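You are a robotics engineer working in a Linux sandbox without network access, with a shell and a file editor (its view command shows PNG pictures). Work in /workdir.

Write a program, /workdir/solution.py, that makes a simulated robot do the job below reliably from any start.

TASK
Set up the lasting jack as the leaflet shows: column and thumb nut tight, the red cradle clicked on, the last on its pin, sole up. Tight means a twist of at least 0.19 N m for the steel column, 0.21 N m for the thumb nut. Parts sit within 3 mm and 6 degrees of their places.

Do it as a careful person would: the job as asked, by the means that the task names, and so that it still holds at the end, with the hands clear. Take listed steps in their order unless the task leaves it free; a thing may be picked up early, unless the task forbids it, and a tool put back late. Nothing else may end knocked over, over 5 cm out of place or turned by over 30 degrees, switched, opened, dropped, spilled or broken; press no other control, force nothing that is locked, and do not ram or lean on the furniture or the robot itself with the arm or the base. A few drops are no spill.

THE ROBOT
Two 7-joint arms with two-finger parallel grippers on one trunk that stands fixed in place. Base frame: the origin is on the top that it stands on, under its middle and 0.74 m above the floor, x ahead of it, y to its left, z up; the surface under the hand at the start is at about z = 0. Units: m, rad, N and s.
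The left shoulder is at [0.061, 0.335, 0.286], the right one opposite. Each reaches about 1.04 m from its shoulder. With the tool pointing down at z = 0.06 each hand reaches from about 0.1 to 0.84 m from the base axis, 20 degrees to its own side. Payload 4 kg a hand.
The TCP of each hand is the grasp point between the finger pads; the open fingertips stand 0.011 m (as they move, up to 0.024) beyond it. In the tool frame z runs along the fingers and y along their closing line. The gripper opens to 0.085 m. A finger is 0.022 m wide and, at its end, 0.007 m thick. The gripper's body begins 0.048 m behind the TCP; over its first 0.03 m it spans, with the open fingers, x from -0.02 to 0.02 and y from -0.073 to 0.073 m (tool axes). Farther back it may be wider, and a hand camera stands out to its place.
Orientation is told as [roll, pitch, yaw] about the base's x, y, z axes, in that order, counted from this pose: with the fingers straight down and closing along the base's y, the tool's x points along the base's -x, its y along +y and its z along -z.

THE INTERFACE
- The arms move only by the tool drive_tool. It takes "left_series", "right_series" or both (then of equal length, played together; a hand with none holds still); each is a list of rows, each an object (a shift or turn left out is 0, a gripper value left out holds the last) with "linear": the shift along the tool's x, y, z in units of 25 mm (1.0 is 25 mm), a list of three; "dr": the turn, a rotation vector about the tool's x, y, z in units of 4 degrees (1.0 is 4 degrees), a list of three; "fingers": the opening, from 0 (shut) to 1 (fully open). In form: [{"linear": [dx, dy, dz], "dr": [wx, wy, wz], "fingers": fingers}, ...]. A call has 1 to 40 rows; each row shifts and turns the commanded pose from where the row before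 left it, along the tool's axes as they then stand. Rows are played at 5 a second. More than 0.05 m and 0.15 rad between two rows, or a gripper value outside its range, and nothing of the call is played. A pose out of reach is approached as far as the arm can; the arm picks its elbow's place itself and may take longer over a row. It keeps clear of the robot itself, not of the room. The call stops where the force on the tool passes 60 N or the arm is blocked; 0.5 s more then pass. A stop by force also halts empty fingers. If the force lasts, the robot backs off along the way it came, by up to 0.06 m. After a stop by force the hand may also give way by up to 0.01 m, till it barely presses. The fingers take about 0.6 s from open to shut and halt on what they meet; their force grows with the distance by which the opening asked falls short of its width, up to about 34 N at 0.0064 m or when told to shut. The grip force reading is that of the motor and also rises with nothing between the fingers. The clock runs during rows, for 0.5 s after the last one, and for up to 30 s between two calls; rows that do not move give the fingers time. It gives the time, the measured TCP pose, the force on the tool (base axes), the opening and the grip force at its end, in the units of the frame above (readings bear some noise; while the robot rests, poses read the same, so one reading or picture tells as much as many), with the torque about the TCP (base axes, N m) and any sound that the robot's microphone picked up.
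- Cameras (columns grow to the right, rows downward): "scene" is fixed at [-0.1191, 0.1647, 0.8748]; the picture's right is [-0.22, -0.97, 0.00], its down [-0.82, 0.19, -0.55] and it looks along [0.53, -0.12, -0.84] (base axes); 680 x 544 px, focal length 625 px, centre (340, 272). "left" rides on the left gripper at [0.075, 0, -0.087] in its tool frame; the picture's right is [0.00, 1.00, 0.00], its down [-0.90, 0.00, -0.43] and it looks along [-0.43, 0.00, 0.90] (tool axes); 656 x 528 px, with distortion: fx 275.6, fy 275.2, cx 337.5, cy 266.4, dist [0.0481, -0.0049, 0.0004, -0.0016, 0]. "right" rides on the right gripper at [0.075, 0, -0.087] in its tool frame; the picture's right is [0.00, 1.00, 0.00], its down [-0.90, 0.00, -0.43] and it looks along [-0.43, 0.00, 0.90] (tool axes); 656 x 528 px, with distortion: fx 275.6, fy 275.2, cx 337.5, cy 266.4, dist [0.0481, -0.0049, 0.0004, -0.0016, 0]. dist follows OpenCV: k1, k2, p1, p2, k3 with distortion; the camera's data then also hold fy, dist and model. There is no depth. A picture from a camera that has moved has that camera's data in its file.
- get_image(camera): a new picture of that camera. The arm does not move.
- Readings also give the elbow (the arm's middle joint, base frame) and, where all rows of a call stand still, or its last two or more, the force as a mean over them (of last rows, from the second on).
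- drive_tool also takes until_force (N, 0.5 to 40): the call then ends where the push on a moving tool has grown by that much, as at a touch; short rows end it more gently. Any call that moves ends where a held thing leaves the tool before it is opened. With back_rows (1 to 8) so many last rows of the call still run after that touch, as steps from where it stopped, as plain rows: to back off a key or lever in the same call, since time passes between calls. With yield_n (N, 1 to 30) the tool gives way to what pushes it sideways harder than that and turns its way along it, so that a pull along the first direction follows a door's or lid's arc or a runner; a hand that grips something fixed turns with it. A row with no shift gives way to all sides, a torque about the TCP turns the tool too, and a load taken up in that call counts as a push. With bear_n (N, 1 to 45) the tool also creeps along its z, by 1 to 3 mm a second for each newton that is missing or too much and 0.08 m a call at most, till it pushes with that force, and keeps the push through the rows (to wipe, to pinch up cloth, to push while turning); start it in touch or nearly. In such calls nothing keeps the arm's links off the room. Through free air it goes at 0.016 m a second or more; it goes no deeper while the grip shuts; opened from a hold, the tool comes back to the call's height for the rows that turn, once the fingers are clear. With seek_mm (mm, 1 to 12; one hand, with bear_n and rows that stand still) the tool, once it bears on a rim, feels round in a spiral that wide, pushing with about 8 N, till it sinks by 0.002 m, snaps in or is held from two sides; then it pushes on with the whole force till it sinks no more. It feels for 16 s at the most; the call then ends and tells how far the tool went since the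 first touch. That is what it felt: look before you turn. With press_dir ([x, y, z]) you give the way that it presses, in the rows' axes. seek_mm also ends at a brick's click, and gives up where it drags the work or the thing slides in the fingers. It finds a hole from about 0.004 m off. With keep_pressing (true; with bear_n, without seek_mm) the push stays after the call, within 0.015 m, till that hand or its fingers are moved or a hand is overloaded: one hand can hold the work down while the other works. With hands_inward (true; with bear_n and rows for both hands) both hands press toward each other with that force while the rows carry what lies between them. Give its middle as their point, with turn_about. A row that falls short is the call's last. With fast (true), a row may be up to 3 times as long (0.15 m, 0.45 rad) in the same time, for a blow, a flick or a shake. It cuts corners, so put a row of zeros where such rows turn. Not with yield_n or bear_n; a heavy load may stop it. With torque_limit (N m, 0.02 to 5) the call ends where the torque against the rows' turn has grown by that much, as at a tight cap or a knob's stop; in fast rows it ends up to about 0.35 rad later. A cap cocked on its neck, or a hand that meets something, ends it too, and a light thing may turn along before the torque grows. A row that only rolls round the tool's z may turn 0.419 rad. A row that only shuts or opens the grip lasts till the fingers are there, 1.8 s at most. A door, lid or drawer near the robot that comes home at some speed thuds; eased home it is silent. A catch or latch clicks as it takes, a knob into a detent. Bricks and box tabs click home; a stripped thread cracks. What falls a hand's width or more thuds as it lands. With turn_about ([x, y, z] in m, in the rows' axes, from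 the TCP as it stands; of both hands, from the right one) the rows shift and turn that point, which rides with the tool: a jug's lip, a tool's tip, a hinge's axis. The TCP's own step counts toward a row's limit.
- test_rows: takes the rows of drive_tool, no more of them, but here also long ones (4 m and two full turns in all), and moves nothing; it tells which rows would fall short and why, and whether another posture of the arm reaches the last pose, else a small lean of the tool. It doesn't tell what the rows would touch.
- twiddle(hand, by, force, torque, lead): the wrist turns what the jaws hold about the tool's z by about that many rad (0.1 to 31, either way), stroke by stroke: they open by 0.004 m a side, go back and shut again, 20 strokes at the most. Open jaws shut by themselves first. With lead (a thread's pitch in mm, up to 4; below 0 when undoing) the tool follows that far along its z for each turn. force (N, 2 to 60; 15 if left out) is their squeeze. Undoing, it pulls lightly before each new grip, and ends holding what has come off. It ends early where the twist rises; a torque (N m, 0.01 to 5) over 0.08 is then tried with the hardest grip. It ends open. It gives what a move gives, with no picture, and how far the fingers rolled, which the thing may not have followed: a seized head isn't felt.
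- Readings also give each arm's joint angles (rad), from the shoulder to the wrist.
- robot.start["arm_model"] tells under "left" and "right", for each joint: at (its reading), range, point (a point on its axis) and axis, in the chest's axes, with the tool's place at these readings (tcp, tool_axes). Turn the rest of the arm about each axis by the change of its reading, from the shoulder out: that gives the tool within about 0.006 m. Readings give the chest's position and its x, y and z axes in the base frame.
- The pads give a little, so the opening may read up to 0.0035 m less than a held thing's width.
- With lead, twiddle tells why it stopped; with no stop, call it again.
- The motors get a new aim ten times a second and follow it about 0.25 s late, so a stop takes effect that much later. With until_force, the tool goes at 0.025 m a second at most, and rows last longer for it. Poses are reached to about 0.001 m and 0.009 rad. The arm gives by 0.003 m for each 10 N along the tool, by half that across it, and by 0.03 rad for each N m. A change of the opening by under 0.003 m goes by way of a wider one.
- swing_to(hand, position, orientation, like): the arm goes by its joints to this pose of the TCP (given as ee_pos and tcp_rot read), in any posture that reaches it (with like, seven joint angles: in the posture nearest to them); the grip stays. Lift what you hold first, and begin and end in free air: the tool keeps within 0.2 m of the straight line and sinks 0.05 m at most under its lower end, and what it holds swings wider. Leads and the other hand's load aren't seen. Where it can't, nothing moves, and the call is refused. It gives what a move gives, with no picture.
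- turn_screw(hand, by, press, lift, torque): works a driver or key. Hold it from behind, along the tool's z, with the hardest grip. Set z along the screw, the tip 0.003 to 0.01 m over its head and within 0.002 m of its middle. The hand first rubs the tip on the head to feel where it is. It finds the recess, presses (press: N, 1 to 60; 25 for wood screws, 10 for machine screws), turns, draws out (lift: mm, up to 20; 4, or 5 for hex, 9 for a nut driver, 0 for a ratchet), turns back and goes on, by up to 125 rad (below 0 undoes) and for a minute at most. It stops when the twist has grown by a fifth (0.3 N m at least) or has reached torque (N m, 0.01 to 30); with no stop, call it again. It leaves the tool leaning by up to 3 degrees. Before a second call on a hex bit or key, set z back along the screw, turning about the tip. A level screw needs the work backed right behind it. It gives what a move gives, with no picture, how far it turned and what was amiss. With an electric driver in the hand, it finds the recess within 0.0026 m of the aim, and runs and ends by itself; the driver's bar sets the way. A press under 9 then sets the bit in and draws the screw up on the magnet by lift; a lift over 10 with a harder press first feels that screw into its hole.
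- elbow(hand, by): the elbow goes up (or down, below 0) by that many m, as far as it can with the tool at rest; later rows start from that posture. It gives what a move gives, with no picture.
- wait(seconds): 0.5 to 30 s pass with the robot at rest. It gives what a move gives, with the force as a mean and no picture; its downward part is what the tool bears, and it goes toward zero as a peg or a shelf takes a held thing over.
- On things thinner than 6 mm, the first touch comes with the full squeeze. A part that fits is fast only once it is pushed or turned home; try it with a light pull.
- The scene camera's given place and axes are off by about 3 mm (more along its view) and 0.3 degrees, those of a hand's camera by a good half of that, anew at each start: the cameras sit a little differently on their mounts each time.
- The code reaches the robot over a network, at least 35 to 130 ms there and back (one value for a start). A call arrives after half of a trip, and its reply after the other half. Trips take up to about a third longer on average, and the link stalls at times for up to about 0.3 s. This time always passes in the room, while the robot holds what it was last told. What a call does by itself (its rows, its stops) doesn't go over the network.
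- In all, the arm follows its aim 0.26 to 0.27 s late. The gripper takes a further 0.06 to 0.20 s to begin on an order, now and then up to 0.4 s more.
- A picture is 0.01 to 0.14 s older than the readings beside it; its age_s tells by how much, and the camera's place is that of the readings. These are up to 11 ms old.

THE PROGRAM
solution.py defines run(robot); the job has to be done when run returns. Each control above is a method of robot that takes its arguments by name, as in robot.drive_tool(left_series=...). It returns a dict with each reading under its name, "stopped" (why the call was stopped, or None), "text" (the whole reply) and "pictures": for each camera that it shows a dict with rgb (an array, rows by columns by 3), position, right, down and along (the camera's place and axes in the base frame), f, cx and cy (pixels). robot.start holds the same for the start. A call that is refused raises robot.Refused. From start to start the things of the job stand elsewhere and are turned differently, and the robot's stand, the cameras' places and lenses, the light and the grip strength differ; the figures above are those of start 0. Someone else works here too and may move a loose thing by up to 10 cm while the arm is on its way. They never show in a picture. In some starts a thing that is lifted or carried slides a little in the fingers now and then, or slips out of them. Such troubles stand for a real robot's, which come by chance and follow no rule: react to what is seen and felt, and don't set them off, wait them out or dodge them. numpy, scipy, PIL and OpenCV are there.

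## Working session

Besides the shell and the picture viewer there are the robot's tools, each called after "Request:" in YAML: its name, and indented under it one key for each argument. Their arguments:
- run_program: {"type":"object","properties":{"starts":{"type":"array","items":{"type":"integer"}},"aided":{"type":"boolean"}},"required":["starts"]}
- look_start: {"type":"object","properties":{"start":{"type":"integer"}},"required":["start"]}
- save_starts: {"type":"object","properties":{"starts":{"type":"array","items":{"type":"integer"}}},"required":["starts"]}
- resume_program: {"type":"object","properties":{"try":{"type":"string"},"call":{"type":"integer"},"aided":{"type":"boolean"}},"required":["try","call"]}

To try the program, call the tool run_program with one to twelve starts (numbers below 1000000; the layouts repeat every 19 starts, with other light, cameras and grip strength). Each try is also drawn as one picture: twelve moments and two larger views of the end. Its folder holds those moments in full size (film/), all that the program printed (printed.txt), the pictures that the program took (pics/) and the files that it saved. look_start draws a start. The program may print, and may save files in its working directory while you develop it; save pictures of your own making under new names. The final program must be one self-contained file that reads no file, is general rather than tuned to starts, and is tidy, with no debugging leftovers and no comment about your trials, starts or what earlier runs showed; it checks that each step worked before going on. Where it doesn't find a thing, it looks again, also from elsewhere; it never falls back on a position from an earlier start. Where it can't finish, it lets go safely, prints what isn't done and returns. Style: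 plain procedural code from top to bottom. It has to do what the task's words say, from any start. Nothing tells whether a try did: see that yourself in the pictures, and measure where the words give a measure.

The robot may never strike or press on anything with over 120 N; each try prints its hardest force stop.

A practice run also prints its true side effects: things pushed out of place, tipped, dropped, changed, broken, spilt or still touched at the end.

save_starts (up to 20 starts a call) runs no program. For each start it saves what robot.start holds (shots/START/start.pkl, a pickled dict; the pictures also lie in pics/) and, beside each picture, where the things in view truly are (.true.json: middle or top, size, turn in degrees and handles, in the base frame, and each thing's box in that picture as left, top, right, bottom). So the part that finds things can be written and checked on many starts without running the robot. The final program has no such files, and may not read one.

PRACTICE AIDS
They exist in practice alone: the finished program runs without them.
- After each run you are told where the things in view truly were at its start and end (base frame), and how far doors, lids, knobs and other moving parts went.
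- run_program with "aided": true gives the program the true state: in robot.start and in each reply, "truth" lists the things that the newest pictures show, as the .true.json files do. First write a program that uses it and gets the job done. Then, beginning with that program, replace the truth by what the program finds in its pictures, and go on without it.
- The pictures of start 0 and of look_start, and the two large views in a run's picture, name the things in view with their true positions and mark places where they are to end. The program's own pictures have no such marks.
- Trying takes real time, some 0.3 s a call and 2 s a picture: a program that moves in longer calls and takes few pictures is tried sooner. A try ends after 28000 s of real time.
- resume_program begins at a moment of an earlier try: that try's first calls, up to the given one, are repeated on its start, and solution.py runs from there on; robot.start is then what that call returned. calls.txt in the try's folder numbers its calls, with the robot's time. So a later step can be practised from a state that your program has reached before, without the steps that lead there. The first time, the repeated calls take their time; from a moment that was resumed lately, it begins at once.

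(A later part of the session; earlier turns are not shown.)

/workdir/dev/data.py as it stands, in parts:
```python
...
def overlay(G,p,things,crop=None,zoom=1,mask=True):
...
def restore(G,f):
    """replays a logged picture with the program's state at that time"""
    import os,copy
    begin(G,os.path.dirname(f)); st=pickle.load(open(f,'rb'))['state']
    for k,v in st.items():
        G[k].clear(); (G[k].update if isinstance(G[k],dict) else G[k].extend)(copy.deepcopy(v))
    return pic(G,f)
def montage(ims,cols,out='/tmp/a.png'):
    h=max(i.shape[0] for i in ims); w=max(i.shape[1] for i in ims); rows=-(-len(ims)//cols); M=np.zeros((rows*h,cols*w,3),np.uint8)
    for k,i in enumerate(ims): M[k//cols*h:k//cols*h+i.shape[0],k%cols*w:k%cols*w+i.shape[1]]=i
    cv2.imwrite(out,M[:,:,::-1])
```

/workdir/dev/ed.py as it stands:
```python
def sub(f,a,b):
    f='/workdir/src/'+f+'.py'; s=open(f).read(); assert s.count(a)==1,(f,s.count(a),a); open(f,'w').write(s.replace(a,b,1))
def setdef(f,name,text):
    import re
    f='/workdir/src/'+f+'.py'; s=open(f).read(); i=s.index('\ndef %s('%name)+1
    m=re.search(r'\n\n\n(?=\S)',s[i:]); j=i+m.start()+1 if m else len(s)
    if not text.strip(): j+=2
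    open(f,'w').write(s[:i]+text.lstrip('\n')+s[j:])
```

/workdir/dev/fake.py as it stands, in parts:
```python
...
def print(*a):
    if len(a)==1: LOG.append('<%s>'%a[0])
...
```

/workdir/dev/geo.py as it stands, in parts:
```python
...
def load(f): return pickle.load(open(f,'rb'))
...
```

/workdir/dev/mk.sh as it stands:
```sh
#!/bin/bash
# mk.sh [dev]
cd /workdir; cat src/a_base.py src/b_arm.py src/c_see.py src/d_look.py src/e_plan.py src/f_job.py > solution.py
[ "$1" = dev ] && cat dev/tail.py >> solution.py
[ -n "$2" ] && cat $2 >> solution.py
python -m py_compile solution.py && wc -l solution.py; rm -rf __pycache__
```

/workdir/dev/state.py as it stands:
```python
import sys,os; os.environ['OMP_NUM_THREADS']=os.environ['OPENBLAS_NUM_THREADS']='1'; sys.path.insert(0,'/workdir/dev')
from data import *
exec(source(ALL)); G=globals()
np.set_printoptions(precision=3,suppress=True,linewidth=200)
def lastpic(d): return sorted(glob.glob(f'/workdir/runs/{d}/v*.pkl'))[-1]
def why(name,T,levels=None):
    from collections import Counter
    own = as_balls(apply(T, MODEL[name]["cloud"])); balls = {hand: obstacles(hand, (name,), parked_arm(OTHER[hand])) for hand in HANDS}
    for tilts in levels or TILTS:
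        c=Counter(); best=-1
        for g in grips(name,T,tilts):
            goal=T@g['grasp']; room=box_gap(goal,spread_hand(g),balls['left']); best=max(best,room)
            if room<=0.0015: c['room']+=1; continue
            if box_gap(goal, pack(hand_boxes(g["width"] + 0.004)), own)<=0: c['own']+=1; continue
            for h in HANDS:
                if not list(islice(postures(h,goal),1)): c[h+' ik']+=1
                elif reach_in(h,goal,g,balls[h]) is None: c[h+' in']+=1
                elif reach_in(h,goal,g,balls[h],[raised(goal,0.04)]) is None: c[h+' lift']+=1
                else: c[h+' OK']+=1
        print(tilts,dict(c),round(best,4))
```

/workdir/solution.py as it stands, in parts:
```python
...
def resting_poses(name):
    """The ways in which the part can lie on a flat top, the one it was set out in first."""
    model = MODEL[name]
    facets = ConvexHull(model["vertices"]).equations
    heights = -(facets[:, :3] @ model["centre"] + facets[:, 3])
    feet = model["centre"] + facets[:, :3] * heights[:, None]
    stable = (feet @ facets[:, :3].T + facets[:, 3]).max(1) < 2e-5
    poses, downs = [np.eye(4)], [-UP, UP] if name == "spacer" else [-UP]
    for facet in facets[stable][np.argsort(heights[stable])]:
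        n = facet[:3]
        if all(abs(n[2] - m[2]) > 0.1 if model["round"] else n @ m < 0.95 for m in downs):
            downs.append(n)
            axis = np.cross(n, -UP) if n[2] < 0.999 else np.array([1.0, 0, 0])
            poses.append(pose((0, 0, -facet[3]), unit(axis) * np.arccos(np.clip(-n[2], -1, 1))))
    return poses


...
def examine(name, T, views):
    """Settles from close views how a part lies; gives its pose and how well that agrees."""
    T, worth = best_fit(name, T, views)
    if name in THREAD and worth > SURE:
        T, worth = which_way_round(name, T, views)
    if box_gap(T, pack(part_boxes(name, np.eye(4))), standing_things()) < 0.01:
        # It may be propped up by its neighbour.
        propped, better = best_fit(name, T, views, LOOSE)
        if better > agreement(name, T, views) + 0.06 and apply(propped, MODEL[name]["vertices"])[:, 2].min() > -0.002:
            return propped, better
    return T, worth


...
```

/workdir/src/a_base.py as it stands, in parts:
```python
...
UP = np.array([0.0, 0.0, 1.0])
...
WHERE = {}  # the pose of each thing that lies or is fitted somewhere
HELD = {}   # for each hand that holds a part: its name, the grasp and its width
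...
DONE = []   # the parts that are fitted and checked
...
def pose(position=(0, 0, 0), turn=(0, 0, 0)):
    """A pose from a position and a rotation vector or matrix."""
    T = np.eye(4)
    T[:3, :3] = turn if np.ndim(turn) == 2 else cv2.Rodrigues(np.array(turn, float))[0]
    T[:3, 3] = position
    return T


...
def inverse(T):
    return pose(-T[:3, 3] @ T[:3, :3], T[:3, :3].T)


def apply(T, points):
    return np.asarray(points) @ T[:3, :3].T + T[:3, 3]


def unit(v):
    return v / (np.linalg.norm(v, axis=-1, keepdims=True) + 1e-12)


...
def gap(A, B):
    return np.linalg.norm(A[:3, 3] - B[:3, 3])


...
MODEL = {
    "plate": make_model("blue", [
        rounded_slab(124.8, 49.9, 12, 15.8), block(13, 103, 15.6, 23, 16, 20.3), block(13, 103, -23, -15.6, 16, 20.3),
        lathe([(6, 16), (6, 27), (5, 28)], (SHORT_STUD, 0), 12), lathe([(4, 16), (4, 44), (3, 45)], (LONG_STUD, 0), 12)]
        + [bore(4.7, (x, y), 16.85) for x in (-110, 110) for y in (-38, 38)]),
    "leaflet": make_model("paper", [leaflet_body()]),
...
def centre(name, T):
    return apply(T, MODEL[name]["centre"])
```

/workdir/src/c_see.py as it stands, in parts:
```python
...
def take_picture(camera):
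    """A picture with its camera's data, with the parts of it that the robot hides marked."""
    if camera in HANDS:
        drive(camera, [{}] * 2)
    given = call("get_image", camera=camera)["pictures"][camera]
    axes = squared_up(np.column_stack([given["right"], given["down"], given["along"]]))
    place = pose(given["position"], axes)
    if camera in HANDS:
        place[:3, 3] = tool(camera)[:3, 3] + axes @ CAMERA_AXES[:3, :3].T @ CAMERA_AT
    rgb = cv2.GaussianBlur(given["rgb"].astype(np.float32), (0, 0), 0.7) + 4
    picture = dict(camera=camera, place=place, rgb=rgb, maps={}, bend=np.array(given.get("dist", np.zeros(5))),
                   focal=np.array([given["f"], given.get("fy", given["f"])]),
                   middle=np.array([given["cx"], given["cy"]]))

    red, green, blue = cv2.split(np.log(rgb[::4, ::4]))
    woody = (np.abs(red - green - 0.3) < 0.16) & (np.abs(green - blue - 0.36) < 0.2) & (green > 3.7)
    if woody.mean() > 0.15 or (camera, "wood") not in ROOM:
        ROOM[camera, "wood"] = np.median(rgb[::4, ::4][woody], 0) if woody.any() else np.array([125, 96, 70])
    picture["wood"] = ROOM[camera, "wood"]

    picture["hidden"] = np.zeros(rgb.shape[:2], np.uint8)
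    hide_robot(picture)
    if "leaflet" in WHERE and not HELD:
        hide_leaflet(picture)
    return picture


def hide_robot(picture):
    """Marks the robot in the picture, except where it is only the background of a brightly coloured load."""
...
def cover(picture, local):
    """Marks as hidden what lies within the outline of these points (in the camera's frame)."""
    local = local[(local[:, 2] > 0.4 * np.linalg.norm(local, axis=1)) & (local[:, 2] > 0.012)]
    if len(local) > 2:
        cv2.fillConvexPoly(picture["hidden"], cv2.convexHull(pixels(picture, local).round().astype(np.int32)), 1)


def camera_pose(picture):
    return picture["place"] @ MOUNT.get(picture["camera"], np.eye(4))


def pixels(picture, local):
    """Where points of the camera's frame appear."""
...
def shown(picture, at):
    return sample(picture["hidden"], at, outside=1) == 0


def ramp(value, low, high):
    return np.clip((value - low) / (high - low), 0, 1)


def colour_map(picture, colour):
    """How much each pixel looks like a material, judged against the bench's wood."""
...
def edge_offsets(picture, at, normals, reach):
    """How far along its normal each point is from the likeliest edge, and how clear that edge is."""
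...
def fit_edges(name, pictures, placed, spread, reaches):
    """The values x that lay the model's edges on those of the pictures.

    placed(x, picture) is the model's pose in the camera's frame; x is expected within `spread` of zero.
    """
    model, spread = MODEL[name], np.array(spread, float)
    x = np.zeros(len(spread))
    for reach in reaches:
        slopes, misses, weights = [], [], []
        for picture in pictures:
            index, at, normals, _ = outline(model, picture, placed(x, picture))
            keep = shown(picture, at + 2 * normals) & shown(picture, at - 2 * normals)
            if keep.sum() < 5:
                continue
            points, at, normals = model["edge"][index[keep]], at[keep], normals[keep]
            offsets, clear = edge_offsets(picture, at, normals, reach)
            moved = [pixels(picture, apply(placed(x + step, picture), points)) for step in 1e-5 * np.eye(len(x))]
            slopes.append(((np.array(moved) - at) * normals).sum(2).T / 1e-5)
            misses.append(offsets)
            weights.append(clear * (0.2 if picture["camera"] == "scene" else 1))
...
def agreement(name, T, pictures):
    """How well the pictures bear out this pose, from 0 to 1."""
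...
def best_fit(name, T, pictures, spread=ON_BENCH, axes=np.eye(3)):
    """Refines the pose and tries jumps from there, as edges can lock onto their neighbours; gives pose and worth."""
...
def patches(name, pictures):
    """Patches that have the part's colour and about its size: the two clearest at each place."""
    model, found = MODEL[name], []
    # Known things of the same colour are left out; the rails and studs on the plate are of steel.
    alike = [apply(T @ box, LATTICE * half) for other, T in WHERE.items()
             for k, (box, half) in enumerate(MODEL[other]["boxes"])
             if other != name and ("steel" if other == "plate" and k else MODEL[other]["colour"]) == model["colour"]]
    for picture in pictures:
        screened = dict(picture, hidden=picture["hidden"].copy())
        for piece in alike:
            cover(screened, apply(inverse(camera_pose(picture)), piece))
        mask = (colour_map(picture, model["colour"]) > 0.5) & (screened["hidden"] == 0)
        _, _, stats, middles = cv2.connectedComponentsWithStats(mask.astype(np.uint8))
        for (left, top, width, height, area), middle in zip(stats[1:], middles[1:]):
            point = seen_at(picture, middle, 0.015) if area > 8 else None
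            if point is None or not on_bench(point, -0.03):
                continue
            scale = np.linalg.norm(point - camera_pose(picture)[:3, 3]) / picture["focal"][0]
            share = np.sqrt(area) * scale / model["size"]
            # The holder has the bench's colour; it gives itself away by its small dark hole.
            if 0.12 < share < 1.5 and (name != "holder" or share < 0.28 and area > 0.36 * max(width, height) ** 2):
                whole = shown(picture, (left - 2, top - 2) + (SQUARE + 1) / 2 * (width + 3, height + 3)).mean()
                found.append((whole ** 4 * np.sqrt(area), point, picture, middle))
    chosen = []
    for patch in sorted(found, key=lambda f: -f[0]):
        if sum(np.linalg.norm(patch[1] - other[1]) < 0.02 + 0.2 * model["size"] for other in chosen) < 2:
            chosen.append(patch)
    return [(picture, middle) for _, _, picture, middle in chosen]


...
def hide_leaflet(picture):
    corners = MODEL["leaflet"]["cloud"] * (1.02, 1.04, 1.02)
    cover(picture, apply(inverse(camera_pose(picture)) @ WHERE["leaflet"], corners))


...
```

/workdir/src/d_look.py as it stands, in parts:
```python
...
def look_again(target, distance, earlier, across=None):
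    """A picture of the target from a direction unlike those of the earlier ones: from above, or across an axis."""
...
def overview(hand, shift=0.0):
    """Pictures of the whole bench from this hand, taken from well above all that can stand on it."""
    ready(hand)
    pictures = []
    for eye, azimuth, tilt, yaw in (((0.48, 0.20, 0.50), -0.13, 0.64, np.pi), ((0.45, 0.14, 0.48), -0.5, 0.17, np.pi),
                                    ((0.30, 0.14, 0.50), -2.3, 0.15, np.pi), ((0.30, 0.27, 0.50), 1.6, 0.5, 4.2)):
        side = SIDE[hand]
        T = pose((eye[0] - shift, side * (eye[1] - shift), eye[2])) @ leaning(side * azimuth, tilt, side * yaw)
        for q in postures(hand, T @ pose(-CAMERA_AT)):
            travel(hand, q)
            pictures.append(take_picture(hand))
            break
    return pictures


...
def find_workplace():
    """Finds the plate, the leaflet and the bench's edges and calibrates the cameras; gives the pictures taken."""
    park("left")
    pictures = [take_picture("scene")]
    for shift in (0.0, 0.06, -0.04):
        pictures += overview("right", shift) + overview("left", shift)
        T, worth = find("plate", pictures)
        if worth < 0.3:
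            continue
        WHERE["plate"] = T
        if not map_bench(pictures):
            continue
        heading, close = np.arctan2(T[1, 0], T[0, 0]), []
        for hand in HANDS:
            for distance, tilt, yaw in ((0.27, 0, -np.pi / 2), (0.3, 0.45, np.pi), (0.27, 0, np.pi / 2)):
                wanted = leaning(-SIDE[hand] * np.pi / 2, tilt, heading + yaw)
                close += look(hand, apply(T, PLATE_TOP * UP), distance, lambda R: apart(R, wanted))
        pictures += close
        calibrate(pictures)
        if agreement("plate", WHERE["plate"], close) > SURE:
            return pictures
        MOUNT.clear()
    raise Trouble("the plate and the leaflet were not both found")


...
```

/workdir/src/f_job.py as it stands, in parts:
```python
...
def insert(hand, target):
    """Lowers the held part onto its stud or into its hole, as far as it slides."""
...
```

```bash
cd /workdir; sed -n '/^> search/,$p' runs/029_start24/log.txt | grep "^> search\|which_way\|^< search\|TROUBLE\|^< find\|^< exam\|unseen\|^AT\|Error\|END\|REFUS\|leant" | cut -c1-150
```

```text
> search column 
< find column [782.8 -415.2 15.9] tilt 89.7 yaw -120.8 0.30 | err [394.8 -437.4 -21.9] true tilt 0 yaw -77.0 cpu 1.5
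< find column [355.5 39.4 75.0] tilt 180.0 yaw 0.0 0.78 | err [0.5 -0.6 -0.5] true tilt 0 yaw -77.0 cpu 3.3
< find column [355.7 39.6 75.0] tilt 180.0 yaw 0.0 0.81 | err [0.7 -0.4 -0.5] true tilt 0 yaw -77.0 cpu 4.9
< find column [355.6 39.6 75.0] tilt 180.0 yaw -0.0 0.83 | err [0.6 -0.4 -0.5] true tilt 0 yaw -77.0 cpu 8.4
< which_way_round column [355.6 39.7 -0.0] tilt 0.0 yaw -0.0 0.59 | err [0.6 -0.3 -0.5] true tilt 0 yaw -77.0 cpu 1.3
< examine column [355.6 39.7 -0.0] tilt 0.0 yaw -0.0 0.59 | err [0.6 -0.3 -0.5] true tilt 0 yaw -77.0 cpu 1.3
< search column[355.6 39.7 -0.0] tilt 0.0 yaw -0.0 | err [0.6 -0.3 -0.5] true tilt 0 yaw -77.0 cpu 20.9
> search spacer 
< find spacer [19.3 157.4 12.8] tilt 90.0 yaw 22.5 0.62 | err [-362.0 333.2 7.8] true tilt 0 yaw 99.0 cpu 2.4
< find spacer [-149.6 -109.4 12.8] tilt 90.0 yaw -137.5 0.50 | err [-535.6 73.9 7.8] true tilt 0 yaw 99.0 cpu 3.7
< find spacer [254.1 11.8 15.8] tilt 0.0 yaw 0.0 0.33 | err [-128.9 191.8 15.3] true tilt 0 yaw 99.0 cpu 4.0
< find spacer [385.2 -171.5 12.8] tilt 90.0 yaw -50.1 0.62 | err [-1.3 5.6 7.8] true tilt 0 yaw 99.0 cpu 5.6
< find spacer [379.6 -568.6 12.8] tilt 90.0 yaw 84.0 0.89 | err [1.0 -389.1 7.8] true tilt 0 yaw 99.0 cpu 7.0
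< find spacer [383.9 -180.2 0.0] tilt 0.0 yaw -0.0 0.57 | err [0.9 -0.2 -0.5] true tilt 0 yaw 99.0 cpu 8.6
< find spacer [383.8 -180.2 0.0] tilt 0.0 yaw 0.0 0.64 | err [0.8 -0.2 -0.5] true tilt 0 yaw 99.0 cpu 9.6
< examine spacer [383.8 -180.1 0.0] tilt 0.0 yaw 0.0 0.64 | err [0.8 -0.1 -0.5] true tilt 0 yaw 99.0 cpu 0.2
< search spacer[383.8 -180.1 0.0] tilt 0.0 yaw 0.0 | err [0.8 -0.1 -0.5] true tilt 0 yaw 99.0 cpu 112.1
> search slide 
< find slide [173.9 -47.6 31.4] tilt 93.6 yaw -91.8 0.46 | err [36.2 6.7 -29.2] true tilt 0 yaw -176.0 cpu 5.2
< find slide [193.9 -55.6 0.0] tilt 0.0 yaw -176.0 0.73 | err [-0.1 0.4 -0.5] true tilt 0 yaw -176.0 cpu 8.5
< find slide [194.3 -55.6 -0.0] tilt 0.0 yaw -175.9 0.71 | err [0.3 0.4 -0.5] true tilt 0 yaw -176.0 cpu 13.7
< examine slide [194.3 -55.6 -0.0] tilt 0.0 yaw -175.9 0.71 | err [0.3 0.4 -0.5] true tilt 0 yaw -176.0 cpu 0.5
< search slide[194.3 -55.6 -0.0] tilt 0.0 yaw -175.9 | err [0.3 0.4 -0.5] true tilt 0 yaw -176.0 cpu 29.6
> search pin 
< find pin None 0.00 cpu 0.0
< find pin None 0.00 cpu 0.0
< find pin [177.7 209.5 52.0] tilt 180.0 yaw -0.0 0.69 | err [0.7 -0.5 -0.0] true tilt 0 yaw 99.0 cpu 3.7
< find pin [177.9 209.5 52.0] tilt 180.0 yaw -0.0 0.56 | err [0.9 -0.5 -0.0] true tilt 0 yaw 99.0 cpu 3.9
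< find pin [177.3 209.8 -0.0] tilt 0.0 yaw -0.0 0.59 | err [0.3 -0.2 -0.0] true tilt 0 yaw 99.0 cpu 4.4
< examine pin [177.5 209.8 -0.0] tilt 0.0 yaw -0.0 0.57 | err [0.5 -0.2 -0.0] true tilt 0 yaw 99.0 cpu 0.7
< search pin[177.5 209.8 -0.0] tilt 0.0 yaw -0.0 | err [0.5 -0.2 -0.0] true tilt 0 yaw 99.0 cpu 15.8
< look_at_unseen 1 cpu 5.7
AT [467.6 328.4 701.4] tilt 120.4 yaw 0.2 [378.8 -32.0 172.9] tilt 128.5 yaw -166.7
< look_at_unseen 1 cpu 2.9
AT [467.6 328.4 701.4] tilt 120.4 yaw 0.2 [376.7 25.1 174.1] tilt 128.4 yaw 158.5
< look_at_unseen 1 cpu 4.5
AT [467.6 328.4 701.4] tilt 120.4 yaw 0.2 [318.5 94.7 174.5] tilt 128.5 yaw -180.0
< look_at_unseen 1 cpu 3.2
AT [467.6 328.4 701.4] tilt 120.4 yaw 0.2 [378.7 -32.1 172.3] tilt 128.6 yaw -166.8
< look_at_unseen 1 cpu 4.2
AT [316.7 -150.7 171.7] tilt 128.6 yaw 109.8 [467.2 -329.1 701.5] tilt 120.5 yaw 0.3
END 589.3 cpu 240.854472373
```

```bash
cd /workdir; grep -B14 "^< which_way" runs/029_start24/log.txt | grep PIC; grep -B14 "^< which_way_round col" runs/027_start*/log.txt | grep "PIC\|which" | cut -c1-120; cat > /tmp/t.py <<'E'
exec(open('/workdir/dev/state.py').read())
ims=[]
for d in ('029_start24','027_start20','027_start19'):
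    d='/workdir/runs/'+d+'/'; L=open(d+'log.txt').read().split('\n')
    for i,l in enumerate(L):
        m=re.match(r'< which_way_round column \[(\S+) (\S+) (\S+)\] tilt (\S+) yaw (\S+) (\S+)',l)
        if m and float(m.group(6))>0.3:
            fs=[x.split()[-1] for x in L[:i] if 'PIC v' in x][-2:]
            P=[restore(G,d+f+'.pkl') for f in fs]
            nxt=[x.split()[-1] for x in L[i:] if 'PIC v' in x][0]; T=pickle.load(open(d+nxt+'.pkl','rb'))['state']['WHERE']['column']
            U=T@pose((0,0,0.075),(np.pi,0,0)); R=[best_fit('column',V,P) for V in (T,U)]
            print(d[-12:],[(round(float(w),2),[round(float(agreement('column',V,[p])),2) for p in P]) for V,w in R])
            ims+=[overlay(G,p,[('column',V)],250) for V,_ in R for p in P]
montage(ims,4)
E
python /tmp/t.py
```

```text
      PIC v019
      PIC v020
runs/027_start19/log.txt-      PIC v066
runs/027_start19/log.txt-      PIC v067
runs/027_start19/log.txt:< which_way_round column [-53.1 -413.4 16.3] tilt 90.3 yaw 43.4 0.75 | err [-0.1 -0.3 0.1] true
runs/027_start19/log.txt-      PIC v074
runs/027_start19/log.txt-      PIC v075
runs/027_start19/log.txt:< which_way_round column [376.9 54.9 90.8] tilt 180.0 yaw 0.0 0.00 | err [473.9 442.9 37.3] tru
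runs/027_start19/log.txt-      PIC v085
runs/027_start19/log.txt-      PIC v086
runs/027_start19/log.txt:< which_way_round column [-69.2 -413.6 15.9] tilt 89.7 yaw -135.2 0.69 | err [0.3 -0.2 0.1] tru
runs/027_start20/log.txt-      PIC v025
runs/027_start20/log.txt-      PIC v026
runs/027_start20/log.txt:< which_way_round column [212.4 305.9 15.9] tilt 89.7 yaw 48.0 0.86 | err [0.3 0.0 0.1] true ti
029_start24/ [(0.59, [0.67, 0.0]), (0.53, [0.64, 0.0])]
027_start20/ [(0.86, [0.82, 0.9]), (0.81, [0.76, 0.87])]
027_start19/ [(0.74, [0.8, 0.68]), (0.69, [0.82, 0.58])]
027_start19/ [(0.7, [0.76, 0.62]), (0.62, [0.72, 0.53])]
```

View /tmp/a.png

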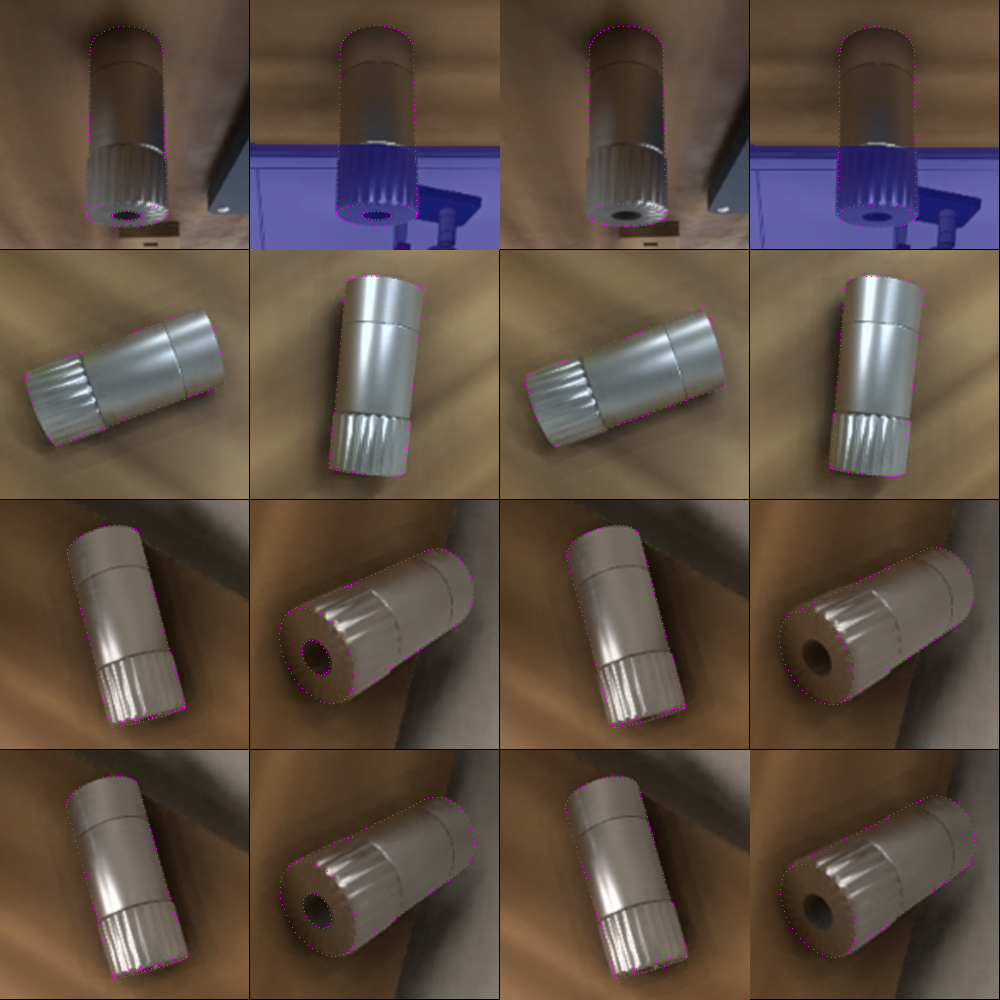

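```bash
cd /workdir; cat > /tmp/e.py <<'E'
import sys; sys.path.insert(0,'/workdir/dev')
from ed import *
sub('c_see','''    hide_robot(picture)
    if "leaflet" in WHERE and not HELD:
        hide_leaflet(picture)
''','''    hide_robot(picture)
''')
setdef('c_see','hide_leaflet','')
sub('c_see','''def camera_pose(''','''def screened(picture, pieces=()):
    """The picture with the leaflet and these pieces, each a cloud of points, marked as hidden too."""
    picture = dict(picture, hidden=picture["hidden"].copy())
    if "leaflet" in WHERE:
        pieces = [*pieces, apply(WHERE["leaflet"], MODEL["leaflet"]["cloud"] * (1.02, 1.04, 1.02))]
    for piece in pieces:
        cover(picture, apply(inverse(camera_pose(picture)), piece))
    return picture


def camera_pose(''')
sub('c_see','''        screened = dict(picture, hidden=picture["hidden"].copy())
        for piece in alike:
            cover(screened, apply(inverse(camera_pose(picture)), piece))
        mask = (colour_map(picture, model["colour"]) > 0.5) & (screened["hidden"] == 0)
''','''        mask = (colour_map(picture, model["colour"]) > 0.5) & (screened(picture, alike)["hidden"] == 0)
''')
sub('c_see','''    for picture in pictures:
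        hide_leaflet(picture)
''','''    pictures[:] = map(screened, pictures)
''')
sub('d_look','''            pictures.append(take_picture(hand))
''','''            pictures.append(screened(take_picture(hand)))
''')
sub('d_look','''        pictures += close
''','''        pictures += map(screened, close)
''')
sub('d_look','''    for picture in pictures:
        local = apply(inverse(camera_pose(picture)), cells)
''','''    cells = cells[np.any(np.abs(apply(inverse(WHERE["leaflet"]), cells)[:, :2]) > (0.22, 0.11), axis=1)]
    for picture in map(screened, pictures):
        local = apply(inverse(camera_pose(picture)), cells)
''')
setdef('d_look','which_way_round','''
def ring_marks(T, picture):
    """How clearly the picture shows the groove and the edge of the knurling round a column that lies at T."""
    eye = apply(inverse(T), camera_pose(picture)[:3, 3])
    angles = np.arctan2(eye[1], eye[0]) + np.linspace(-0.9, 0.9, 19)
    rings = np.vstack([np.c_[0.016 * np.cos(angles), 0.016 * np.sin(angles), np.full(19, z)] for z in (0.018, 0.0515)])
    at, higher = (pixels(picture, apply(inverse(camera_pose(picture)) @ T, rings + z * UP)) for z in (0, 0.001))
    offsets, clear = edge_offsets(picture, at, unit(higher - at), 3)
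    return np.mean(clear * ramp(np.abs(offsets), 2.5, 1.5) * shown(picture, at))


def which_way_round(name, T, views):
    """Tells the two ends of the column or the nut apart by close views from the side; gives its pose and worth."""
    close = []
    for _ in range(2):
        close += look_again(centre(name, T), 0.2, close, T[:3, 2])
    close += views[:2 - len(close)]
    turned = T @ pose((0, 0, MODEL[name]["vertices"][:, 2].max()), (np.pi, 0, 0))
    return max((best_fit(name, U, close) for U in (T, turned)),
               key=lambda f: f[1] + (name == "column") * sum(ring_marks(f[0], picture) for picture in close))
''')
E
python /tmp/e.py; sed -i "s/print(d\[-12:\],\[(round(float(w),2),\[round(float(agreement('column',V,\[p\])),2) for p in P\])/print(d[-12:],[(round(float(w),2),[round(float(ring_marks(V,p)),2) for p in P])/" /tmp/t.py; python /tmp/t.py; cat > /tmp/t2.py <<'E'
exec(open('/workdir/dev/state.py').read())
for d in ('025_start24','023_start11','027_start20'):
    d='/workdir/runs/'+d+'/'
    for f in sorted(glob.glob(d+'v*.pkl'))[13:34]:
        p=restore(G,f)
        if 'column' in WHERE and 'column' not in DONE and gap(camera_pose(p),WHERE['column'])<0.35:
            T=WHERE['column']; U=T@pose((0,0,0.075),(np.pi,0,0)); print(f[-20:],'%.2f'%T[2,2],[round(float(ring_marks(V,p)),2) for V in (T,U)])
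E
python /tmp/t2.py
```

```text
029_start24/ [(0.47, [0.62, 0.47]), (0.42, [0.01, 0.0])]
027_start20/ [(0.86, [0.9, 0.69]), (0.81, [0.37, 0.16])]
027_start19/ [(0.74, [0.88, 0.61]), (0.69, [0.16, 0.03])]
027_start19/ [(0.7, [0.9, 0.6]), (0.62, [0.2, 0.05])]
025_start24/v015.pkl 1.00 [0.24, 0.14]
025_start24/v018.pkl 0.01 [0.8, 0.11]
023_start11/v015.pkl 1.00 [0.2, 0.06]
023_start11/v018.pkl 1.00 [0.26, 0.09]
023_start11/v020.pkl 1.00 [0.26, 0.1]
027_start20/v015.pkl 1.00 [0.19, 0.0]
027_start20/v022.pkl -0.42 [0.22, 0.26]
027_start20/v027.pkl 0.01 [0.89, 0.14]
027_start20/v029.pkl 1.00 [0.28, 0.22]
027_start20/v031.pkl 1.00 [0.14, 0.06]
```

```bash
cd /workdir; cat > /tmp/e.py <<'E'
import sys; sys.path.insert(0,'/workdir/dev')
from ed import *
sub('d_look','''        T, worth = which_way_round(name, T, views)
''','''        T, from_side = which_way_round(name, T, views)
        worth = (worth + from_side) / 2
''')
sub('c_see','''    poses, downs = [np.eye(4)], [-UP, UP] if name == "spacer" else [-UP]
''','''    # The spacer is the same both ways up, and the pin doesn't come to stand on its tip.
    poses, downs = [np.eye(4)], [-UP, UP] if name in ("spacer", "pin") else [-UP]
''')
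E
python /tmp/e.py; dev/mk.sh dev; python -m pyflakes solution.py 2>&1 | head
```

```text
2207 solution.py
python3.13: No module named pyflakes
```

Request:
run_program:
  starts: [21,22,24,26,40,42,44,46,48,50,52,54]
  aided: true

```text
start 21: the program ran to its end; ended at 1035 s after 489 calls; force stops 0; side effects: none; picture: runs/030_start21/film.png
truly, at the start (base frame, m): brass pin middle [0.334, 0.075, 0.026], turned -16.0 degrees; toe slide middle [0.343, -0.265, 0.057], turned 62.0 degrees; black spacer middle [0.339, -0.088, 0.005], turned 170.0 degrees; green last middle [0.161, 0.256, 0.033], turned -178.0 degrees; steel column middle [0.307, 0.193, 0.038], turned -177.0 degrees; thumb nut middle [0.023, -0.214, 0.009], turned 28.0 degrees; toe cradle middle [0.118, -0.128, 0.011], turned -110.0 degrees; leaflet middle [0.518, 0.069, 0.133], turned -82.0 degrees; pin holder middle [0.33, 0.28, 0.008], turned -85.0 degrees
truly, at the end (base frame, m): brass pin middle [0.24, 0.125, 0.097], turned 0.0 degrees; toe slide middle [0.24, -0.006, 0.073], turned -90.0 degrees; black spacer middle [0.24, -0.039, 0.03], turned -148.0 degrees; green last middle [0.24, 0.083, 0.132], turned 0.0 degrees; steel column middle [0.24, 0.125, 0.054], turned -174.0 degrees; thumb nut middle [0.24, -0.038, 0.044], turned 68.0 degrees; toe cradle middle [0.24, 0.029, 0.131], turned -90.0 degrees
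Setback: the slide slipped out of the fingers.
Setback: the fingers closed to 0 mm, which is not the nut.
The jack is set up.

start 22: the program ran to its end; ended at 906 s after 434 calls; force stops 0; side effects: none; picture: runs/030_start22/film.png
truly, at the start (base frame, m): brass pin middle [0.376, 0.313, 0.026], turned 63.0 degrees; toe slide middle [0.22, -0.21, 0.057], turned -23.0 degrees; black spacer middle [0.426, -0.335, 0.005], turned -105.0 degrees; green last middle [0.252, 0.272, 0.033], turned 157.0 degrees; steel column middle [0.378, 0.059, 0.038], turned -141.0 degrees; thumb nut middle [0.373, -0.062, 0.009], turned 156.0 degrees; toe cradle middle [0.373, -0.145, 0.011], turned 171.0 degrees; leaflet middle [0.586, 0.032, 0.133], turned -89.0 degrees; pin holder middle [0.38, 0.23, 0.008], turned -85.0 degrees
truly, at the end (base frame, m): brass pin middle [0.29, 0.075, 0.097], turned 17.0 degrees; toe slide middle [0.29, -0.056, 0.073], turned -90.0 degrees; black spacer middle [0.29, -0.088, 0.03], turned -60.0 degrees; green last middle [0.291, 0.033, 0.132], turned 0.0 degrees; steel column middle [0.29, 0.075, 0.054], turned -124.0 degrees; thumb nut middle [0.29, -0.088, 0.044], turned 76.0 degrees; toe cradle middle [0.29, -0.021, 0.131], turned -90.0 degrees
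Setback: the last did not lie as expected.
The jack is set up.

start 24: the program ran to its end; ended at 1068 s after 499 calls; force stops 0; side effects: none; picture: runs/030_start24/film.png
truly, at the start (base frame, m): brass pin middle [0.177, 0.21, 0.026], turned 99.0 degrees; toe slide middle [0.194, -0.056, 0.057], turned -176.0 degrees; black spacer middle [0.383, -0.18, 0.005], turned 99.0 degrees; green last middle [0.178, 0.326, 0.033], turned 0.0 degrees; steel column middle [0.355, 0.04, 0.038], turned -77.0 degrees; thumb nut middle [0.25, -0.239, 0.009], turned 52.0 degrees; toe cradle middle [0.306, -0.149, 0.011], turned -152.0 degrees; leaflet middle [0.548, -0.039, 0.133], turned -90.0 degrees; pin holder middle [0.33, 0.33, 0.008], turned -85.0 degrees
truly, at the end (base frame, m): brass pin middle [0.24, 0.175, 0.097], turned 84.0 degrees; toe slide middle [0.24, 0.044, 0.073], turned -90.0 degrees; black spacer middle [0.24, 0.012, 0.03], turned 31.0 degrees; green last middle [0.241, 0.133, 0.132], turned 0.0 degrees; steel column middle [0.24, 0.175, 0.054], turned -63.0 degrees; thumb nut middle [0.24, 0.012, 0.044], turned 75.0 degrees; toe cradle middle [0.241, 0.079, 0.131], turned -90.0 degrees
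Setback: the spacer slipped out of the fingers.
Setback: the nut slipped out of the fingers.
Setback: the nut slipped out of the fingers.
The jack is set up.

start 26: the program ran to its end; ended at 985 s after 471 calls; force stops 0; side effects: none; picture: runs/030_start26/film.png
truly, at the start (base frame, m): brass pin middle [0.728, -0.17, 0.026], turned 163.0 degrees; toe slide middle [0.223, 0.012, 0.057], turned 5.0 degrees; black spacer middle [0.199, -0.093, 0.005], turned 57.0 degrees; green last middle [0.608, 0.185, 0.033], turned -84.0 degrees; steel column middle [0.432, 0.195, 0.038], turned -85.0 degrees; thumb nut middle [0.166, 0.198, 0.009], turned 177.0 degrees; toe cradle middle [0.427, -0.116, 0.011], turned -51.0 degrees; leaflet middle [0.471, -0.275, 0.133], turned 175.0 degrees
truly, at the end (base frame, m): brass pin middle [0.525, 0.06, 0.097], turned -169.0 degrees; toe slide middle [0.394, 0.06, 0.073], turned 180.0 degrees; black spacer middle [0.363, 0.06, 0.03], turned 87.0 degrees; green last middle [0.483, 0.059, 0.132], turned -90.0 degrees; steel column middle [0.525, 0.06, 0.054], turned -98.0 degrees; thumb nut middle [0.362, 0.06, 0.044], turned 123.0 degrees; toe cradle middle [0.429, 0.06, 0.131], turned 0.0 degrees
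Setback: the fingers closed to 0 mm, which is not the cradle.
Setback: the last slipped out of the fingers.
The jack is set up.

start 40: the program ran to its end; ended at 1027 s after 479 calls; force stops 1, the hardest at 79 N; side effects: none; picture: runs/030_start40/film.png
truly, at the start (base frame, m): brass pin middle [0.334, 0.075, 0.026], turned -16.0 degrees; toe slide middle [0.343, -0.265, 0.057], turned 62.0 degrees; black spacer middle [0.339, -0.088, 0.005], turned 170.0 degrees; green last middle [0.161, 0.256, 0.033], turned -178.0 degrees; steel column middle [0.307, 0.193, 0.038], turned -177.0 degrees; thumb nut middle [0.023, -0.214, 0.009], turned 28.0 degrees; toe cradle middle [0.118, -0.128, 0.011], turned -110.0 degrees; leaflet middle [0.518, 0.069, 0.133], turned -82.0 degrees; pin holder middle [0.33, 0.28, 0.008], turned -85.0 degrees
truly, at the end (base frame, m): brass pin middle [0.24, 0.125, 0.097], turned -2.0 degrees; toe slide middle [0.24, -0.006, 0.073], turned -91.0 degrees; black spacer middle [0.24, -0.038, 0.03], turned -146.0 degrees; green last middle [0.24, 0.083, 0.132], turned 0.0 degrees; steel column middle [0.24, 0.125, 0.054], turned -175.0 degrees; thumb nut middle [0.24, -0.038, 0.044], turned 146.0 degrees; toe cradle middle [0.24, 0.029, 0.131], turned -91.0 degrees
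Setback: the left arm was stopped on its way: stopped (left hand): the force on the tool passed its limit at 79 N (the readings are from after the stop); the commanded pose is now the measured one.
The jack is set up.

start 42: the program ran to its end; ended at 976 s after 471 calls; force stops 0; side effects: none; picture: runs/030_start42/film.png
truly, at the start (base frame, m): brass pin middle [0.078, 0.082, 0.026], turned 119.0 degrees; toe slide middle [0.269, -0.095, 0.057], turned 0.0 degrees; black spacer middle [0.359, -0.276, 0.005], turned -64.0 degrees; green last middle [0.264, 0.462, 0.033], turned 0.0 degrees; steel column middle [0.264, 0.2, 0.038], turned 78.0 degrees; thumb nut middle [0.156, 0.045, 0.009], turned -87.0 degrees; toe cradle middle [0.393, -0.15, 0.011], turned 133.0 degrees; leaflet middle [0.561, 0.001, 0.133], turned -93.0 degrees; pin holder middle [0.33, 0.28, 0.008], turned -85.0 degrees
truly, at the end (base frame, m): brass pin middle [0.24, 0.125, 0.097], turned 103.0 degrees; toe slide middle [0.24, -0.006, 0.073], turned -90.0 degrees; black spacer middle [0.24, -0.039, 0.03], turned -83.0 degrees; green last middle [0.241, 0.083, 0.132], turned 0.0 degrees; steel column middle [0.24, 0.125, 0.054], turned 76.0 degrees; thumb nut middle [0.24, -0.038, 0.044], turned -138.0 degrees; toe cradle middle [0.24, 0.029, 0.131], turned 90.0 degrees
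Setback: the column did not come free.
Setback: the column did not lie as expected.
Setback: the spacer slipped out of the fingers.
The jack is set up.

start 44: the program ran to its end; ended at 1049 s after 496 calls; force stops 0; side effects: none; picture: runs/030_start44/film.png
truly, at the start (base frame, m): brass pin middle [0.231, 0.12, 0.026], turned 23.0 degrees; toe slide middle [0.36, 0.006, 0.057], turned 78.0 degrees; green last middle [0.392, 0.505, 0.033], turned -144.0 degrees; steel column middle [0.375, 0.196, 0.038], turned 147.0 degrees; thumb nut middle [0.2, 0.026, 0.009], turned 148.0 degrees; toe cradle middle [0.294, -0.129, 0.011], turned 109.0 degrees; leaflet middle [0.58, 0.174, 0.133], turned -85.0 degrees; pin holder middle [0.38, 0.33, 0.008], turned -85.0 degrees
truly, at the end (base frame, m): brass pin middle [0.29, 0.175, 0.097], turned 20.0 degrees; toe slide middle [0.29, 0.044, 0.073], turned -90.0 degrees; black spacer middle [0.29, 0.013, 0.03], turned -74.0 degrees; green last middle [0.291, 0.133, 0.132], turned 0.0 degrees; steel column middle [0.29, 0.175, 0.054], turned 152.0 degrees; thumb nut middle [0.29, 0.012, 0.044], turned 108.0 degrees; toe cradle middle [0.29, 0.079, 0.131], turned 90.0 degrees
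Setback: the last slipped out of the fingers.
Setback: the last slipped out of the fingers.
The jack is set up.

start 46: the program ran to its end; ended at 1650 s after 788 calls; force stops 0; side effects: none; picture: runs/030_start46/film.png
truly, at the start (base frame, m): brass pin middle [0.387, 0.106, 0.026], turned 146.0 degrees; toe slide middle [0.284, -0.163, 0.057], turned 145.0 degrees; black spacer middle [0.342, -0.264, 0.005], turned 25.0 degrees; green last middle [0.507, 0.38, 0.033], turned -22.0 degrees; steel column middle [0.39, 0.217, 0.038], turned -8.0 degrees; thumb nut middle [0.376, -0.179, 0.009], turned -113.0 degrees; toe cradle middle [0.253, -0.061, 0.011], turned -82.0 degrees; leaflet middle [0.594, -0.012, 0.133], turned -72.0 degrees; pin holder middle [0.38, 0.33, 0.008], turned -85.0 degrees
truly, at the end (base frame, m): brass pin middle [0.29, 0.175, 0.097], turned 48.0 degrees; toe slide middle [0.29, 0.043, 0.073], turned -90.0 degrees; black spacer middle [0.289, 0.012, 0.03], turned -5.0 degrees; green last middle [0.29, 0.133, 0.132], turned -1.0 degrees; steel column middle [0.29, 0.175, 0.054], turned -5.0 degrees; thumb nut middle [0.29, 0.012, 0.044], turned 8.0 degrees; toe cradle middle [0.29, 0.078, 0.131], turned -90.0 degrees
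Setback: the pin slipped out of the fingers.
Setback: the pin slipped out of the fingers.
Setback: the pin slipped out of the fingers.
Setback: the pin did not lie as expected.
Setback: the nut slipped out of the fingers.
Setback: the nut did not come free.
Setback: the nut did not come free.
Setback: the nut did not come free.
Setback: the nut did not come free.
Setback: the nut did not come free.
Setback: the nut did not come free.
Setback: the nut did not come free.
Setback: the nut did not come free.
Setback: the nut did not come free.
Setback: the nut did not come free.
Setback: the nut did not come free.
The jack is set up.

start 48: the program ran to its end; ended at 1165 s after 527 calls; force stops 0; side effects: none; picture: runs/030_start48/film.png
truly, at the start (base frame, m): brass pin middle [0.131, 0.258, 0.026], turned 157.0 degrees; toe slide middle [0.302, -0.124, 0.057], turned 129.0 degrees; green last middle [0.292, 0.502, 0.033], turned 7.0 degrees; steel column middle [0.118, 0.133, 0.038], turned -23.0 degrees; thumb nut middle [0.165, -0.099, 0.009], turned 74.0 degrees; toe cradle middle [0.249, -0.234, 0.011], turned -102.0 degrees; leaflet middle [0.526, -0.025, 0.133], turned -90.0 degrees; pin holder middle [0.28, 0.33, 0.008], turned -85.0 degrees
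truly, at the end (base frame, m): brass pin middle [0.19, 0.175, 0.097], turned -112.0 degrees; toe slide middle [0.19, 0.042, 0.073], turned -90.0 degrees; black spacer middle [0.189, 0.012, 0.03], turned 19.0 degrees; green last middle [0.19, 0.133, 0.132], turned 0.0 degrees; steel column middle [0.19, 0.175, 0.054], turned -34.0 degrees; thumb nut middle [0.19, 0.012, 0.044], turned 98.0 degrees; toe cradle middle [0.19, 0.077, 0.131], turned -90.0 degrees
Setback: the pin slipped out of the fingers.
Setback: the last slipped out of the fingers.
The jack is set up.

start 50: the program ran to its end; ended at 1707 s after 728 calls; force stops 0; side effects: none; picture: runs/030_start50/film.png
truly, at the start (base frame, m): brass pin middle [0.195, 0.14, 0.026], turned 19.0 degrees; toe slide middle [0.172, 0.015, 0.057], turned -38.0 degrees; black spacer middle [0.394, -0.15, 0.005], turned -119.0 degrees; green last middle [0.224, 0.336, 0.033], turned 127.0 degrees; steel column middle [0.358, 0.186, 0.038], turned 84.0 degrees; thumb nut middle [0.32, -0.143, 0.009], turned 131.0 degrees; toe cradle middle [0.249, -0.092, 0.011], turned 95.0 degrees; pin holder middle [0.38, 0.33, 0.008], turned -85.0 degrees; leaflet middle [0.617, 0.056, 0.133], turned -99.0 degrees
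truly, at the end (base frame, m): green last middle [0.224, 0.336, 0.033], turned 127.0 degrees; thumb nut middle [0.045, 0.015, 0.009], turned 150.0 degrees
Setback: the nut slipped out of the fingers.
Setback: the fingers closed to 0 mm, which is not the nut.
Setback: the nut did not come free.
Setback: the nut did not come free.
Setback: the nut did not come free.
Setback: the nut did not come free.
Setback: the nut did not come free.
Setback: the nut did not come free.
Setback: the nut did not come free.
Setback: the nut did not come free.
Setback: the nut did not lie as expected.
Setback: no hand can take the nut as it lies.
Setback: the nut slipped out of the fingers.
Setback: no hand can take the nut as it lies.
Setback: no hand can take the nut as it lies.
Setback: no hand can take the nut as it lies.
Not done: nut, cradle, last.

start 52: the program ran to its end; ended at 889 s after 419 calls; force stops 0; side effects: none; picture: runs/030_start52/film.png
truly, at the start (base frame, m): brass pin middle [0.233, 0.047, 0.026], turned 12.0 degrees; toe slide middle [0.252, -0.47, 0.057], turned -83.0 degrees; black spacer middle [0.309, -0.057, 0.005], turned -169.0 degrees; green last middle [-0.004, 0.17, 0.033], turned -168.0 degrees; steel column middle [0.211, 0.125, 0.038], turned -60.0 degrees; thumb nut middle [0.199, -0.154, 0.009], turned 140.0 degrees; toe cradle middle [0.082, -0.193, 0.011], turned -160.0 degrees; leaflet middle [0.479, 0.066, 0.133], turned -98.0 degrees; pin holder middle [0.23, 0.23, 0.008], turned -85.0 degrees
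truly, at the end (base frame, m): brass pin middle [0.14, 0.075, 0.097], turned 27.0 degrees; toe slide middle [0.14, -0.056, 0.073], turned -90.0 degrees; black spacer middle [0.139, -0.088, 0.03], turned -169.0 degrees; green last middle [0.139, 0.033, 0.132], turned -1.0 degrees; steel column middle [0.14, 0.075, 0.054], turned -60.0 degrees; thumb nut middle [0.14, -0.088, 0.044], turned 148.0 degrees; toe cradle middle [0.14, -0.021, 0.131], turned 90.0 degrees
Setback: the fingers closed to 0 mm, which is not the cradle.
The jack is set up.

start 54: the program ran to its end; ended at 876 s after 410 calls; force stops 0; side effects: none; picture: runs/030_start54/film.png
truly, at the start (base frame, m): brass pin middle [0.352, 0.26, 0.026], turned 29.0 degrees; toe slide middle [0.344, -0.12, 0.057], turned 5.0 degrees; black spacer middle [0.466, 0.026, 0.005], turned -38.0 degrees; green last middle [0.25, 0.368, 0.033], turned -12.0 degrees; steel column middle [0.372, 0.154, 0.038], turned -46.0 degrees; thumb nut middle [0.409, 0.093, 0.009], turned -100.0 degrees; toe cradle middle [0.305, -0.216, 0.011], turned 161.0 degrees; leaflet middle [0.629, 0.211, 0.133], turned -88.0 degrees; pin holder middle [0.38, 0.33, 0.008], turned -85.0 degrees
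truly, at the end (base frame, m): brass pin middle [0.29, 0.175, 0.097], turned 29.0 degrees; toe slide middle [0.29, 0.043, 0.073], turned -90.0 degrees; black spacer middle [0.291, 0.012, 0.03], turned -68.0 degrees; green last middle [0.291, 0.133, 0.132], turned 1.0 degrees; steel column middle [0.29, 0.175, 0.054], turned -46.0 degrees; thumb nut middle [0.29, 0.012, 0.044], turned 59.0 degrees; toe cradle middle [0.29, 0.078, 0.131], turned -90.0 degrees
The jack is set up.
```

```bash
cd /workdir; wc -l src/*; ls runs | tail -15; cat dev/lg.sh
```

```text
  239 src/a_base.py
  390 src/b_arm.py
  444 src/c_see.py
  274 src/d_look.py
  333 src/e_plan.py
  424 src/f_job.py
 2104 total
027_start20
028_start19
029_start24
030_start21
030_start22
030_start24
030_start26
030_start40
030_start42
030_start44
030_start46
030_start48
030_start50
030_start52
030_start54
#!/bin/bash
# lg.sh RUN_start from-pattern count
f=$(ls -d /workdir/runs/$1)/log.txt
grep -v "get_i\|TEXT \['taken\|drive [lr]2 \|TEXT \[\"stopped in\|^      PIC" $f | sed -e 's/{.stopped in row.*} STOP/STOP/; s/{.stopped (.*} STOP/STOP/; s/stopped in row/row/; s/(right hand)//; s/(left hand)//; s/the force on the tool changed by as much.*/FORCE/; s/, /,/g' | grep -m1 -A${3:-40} -- "$2" | cut -c1-${4:-190}
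```

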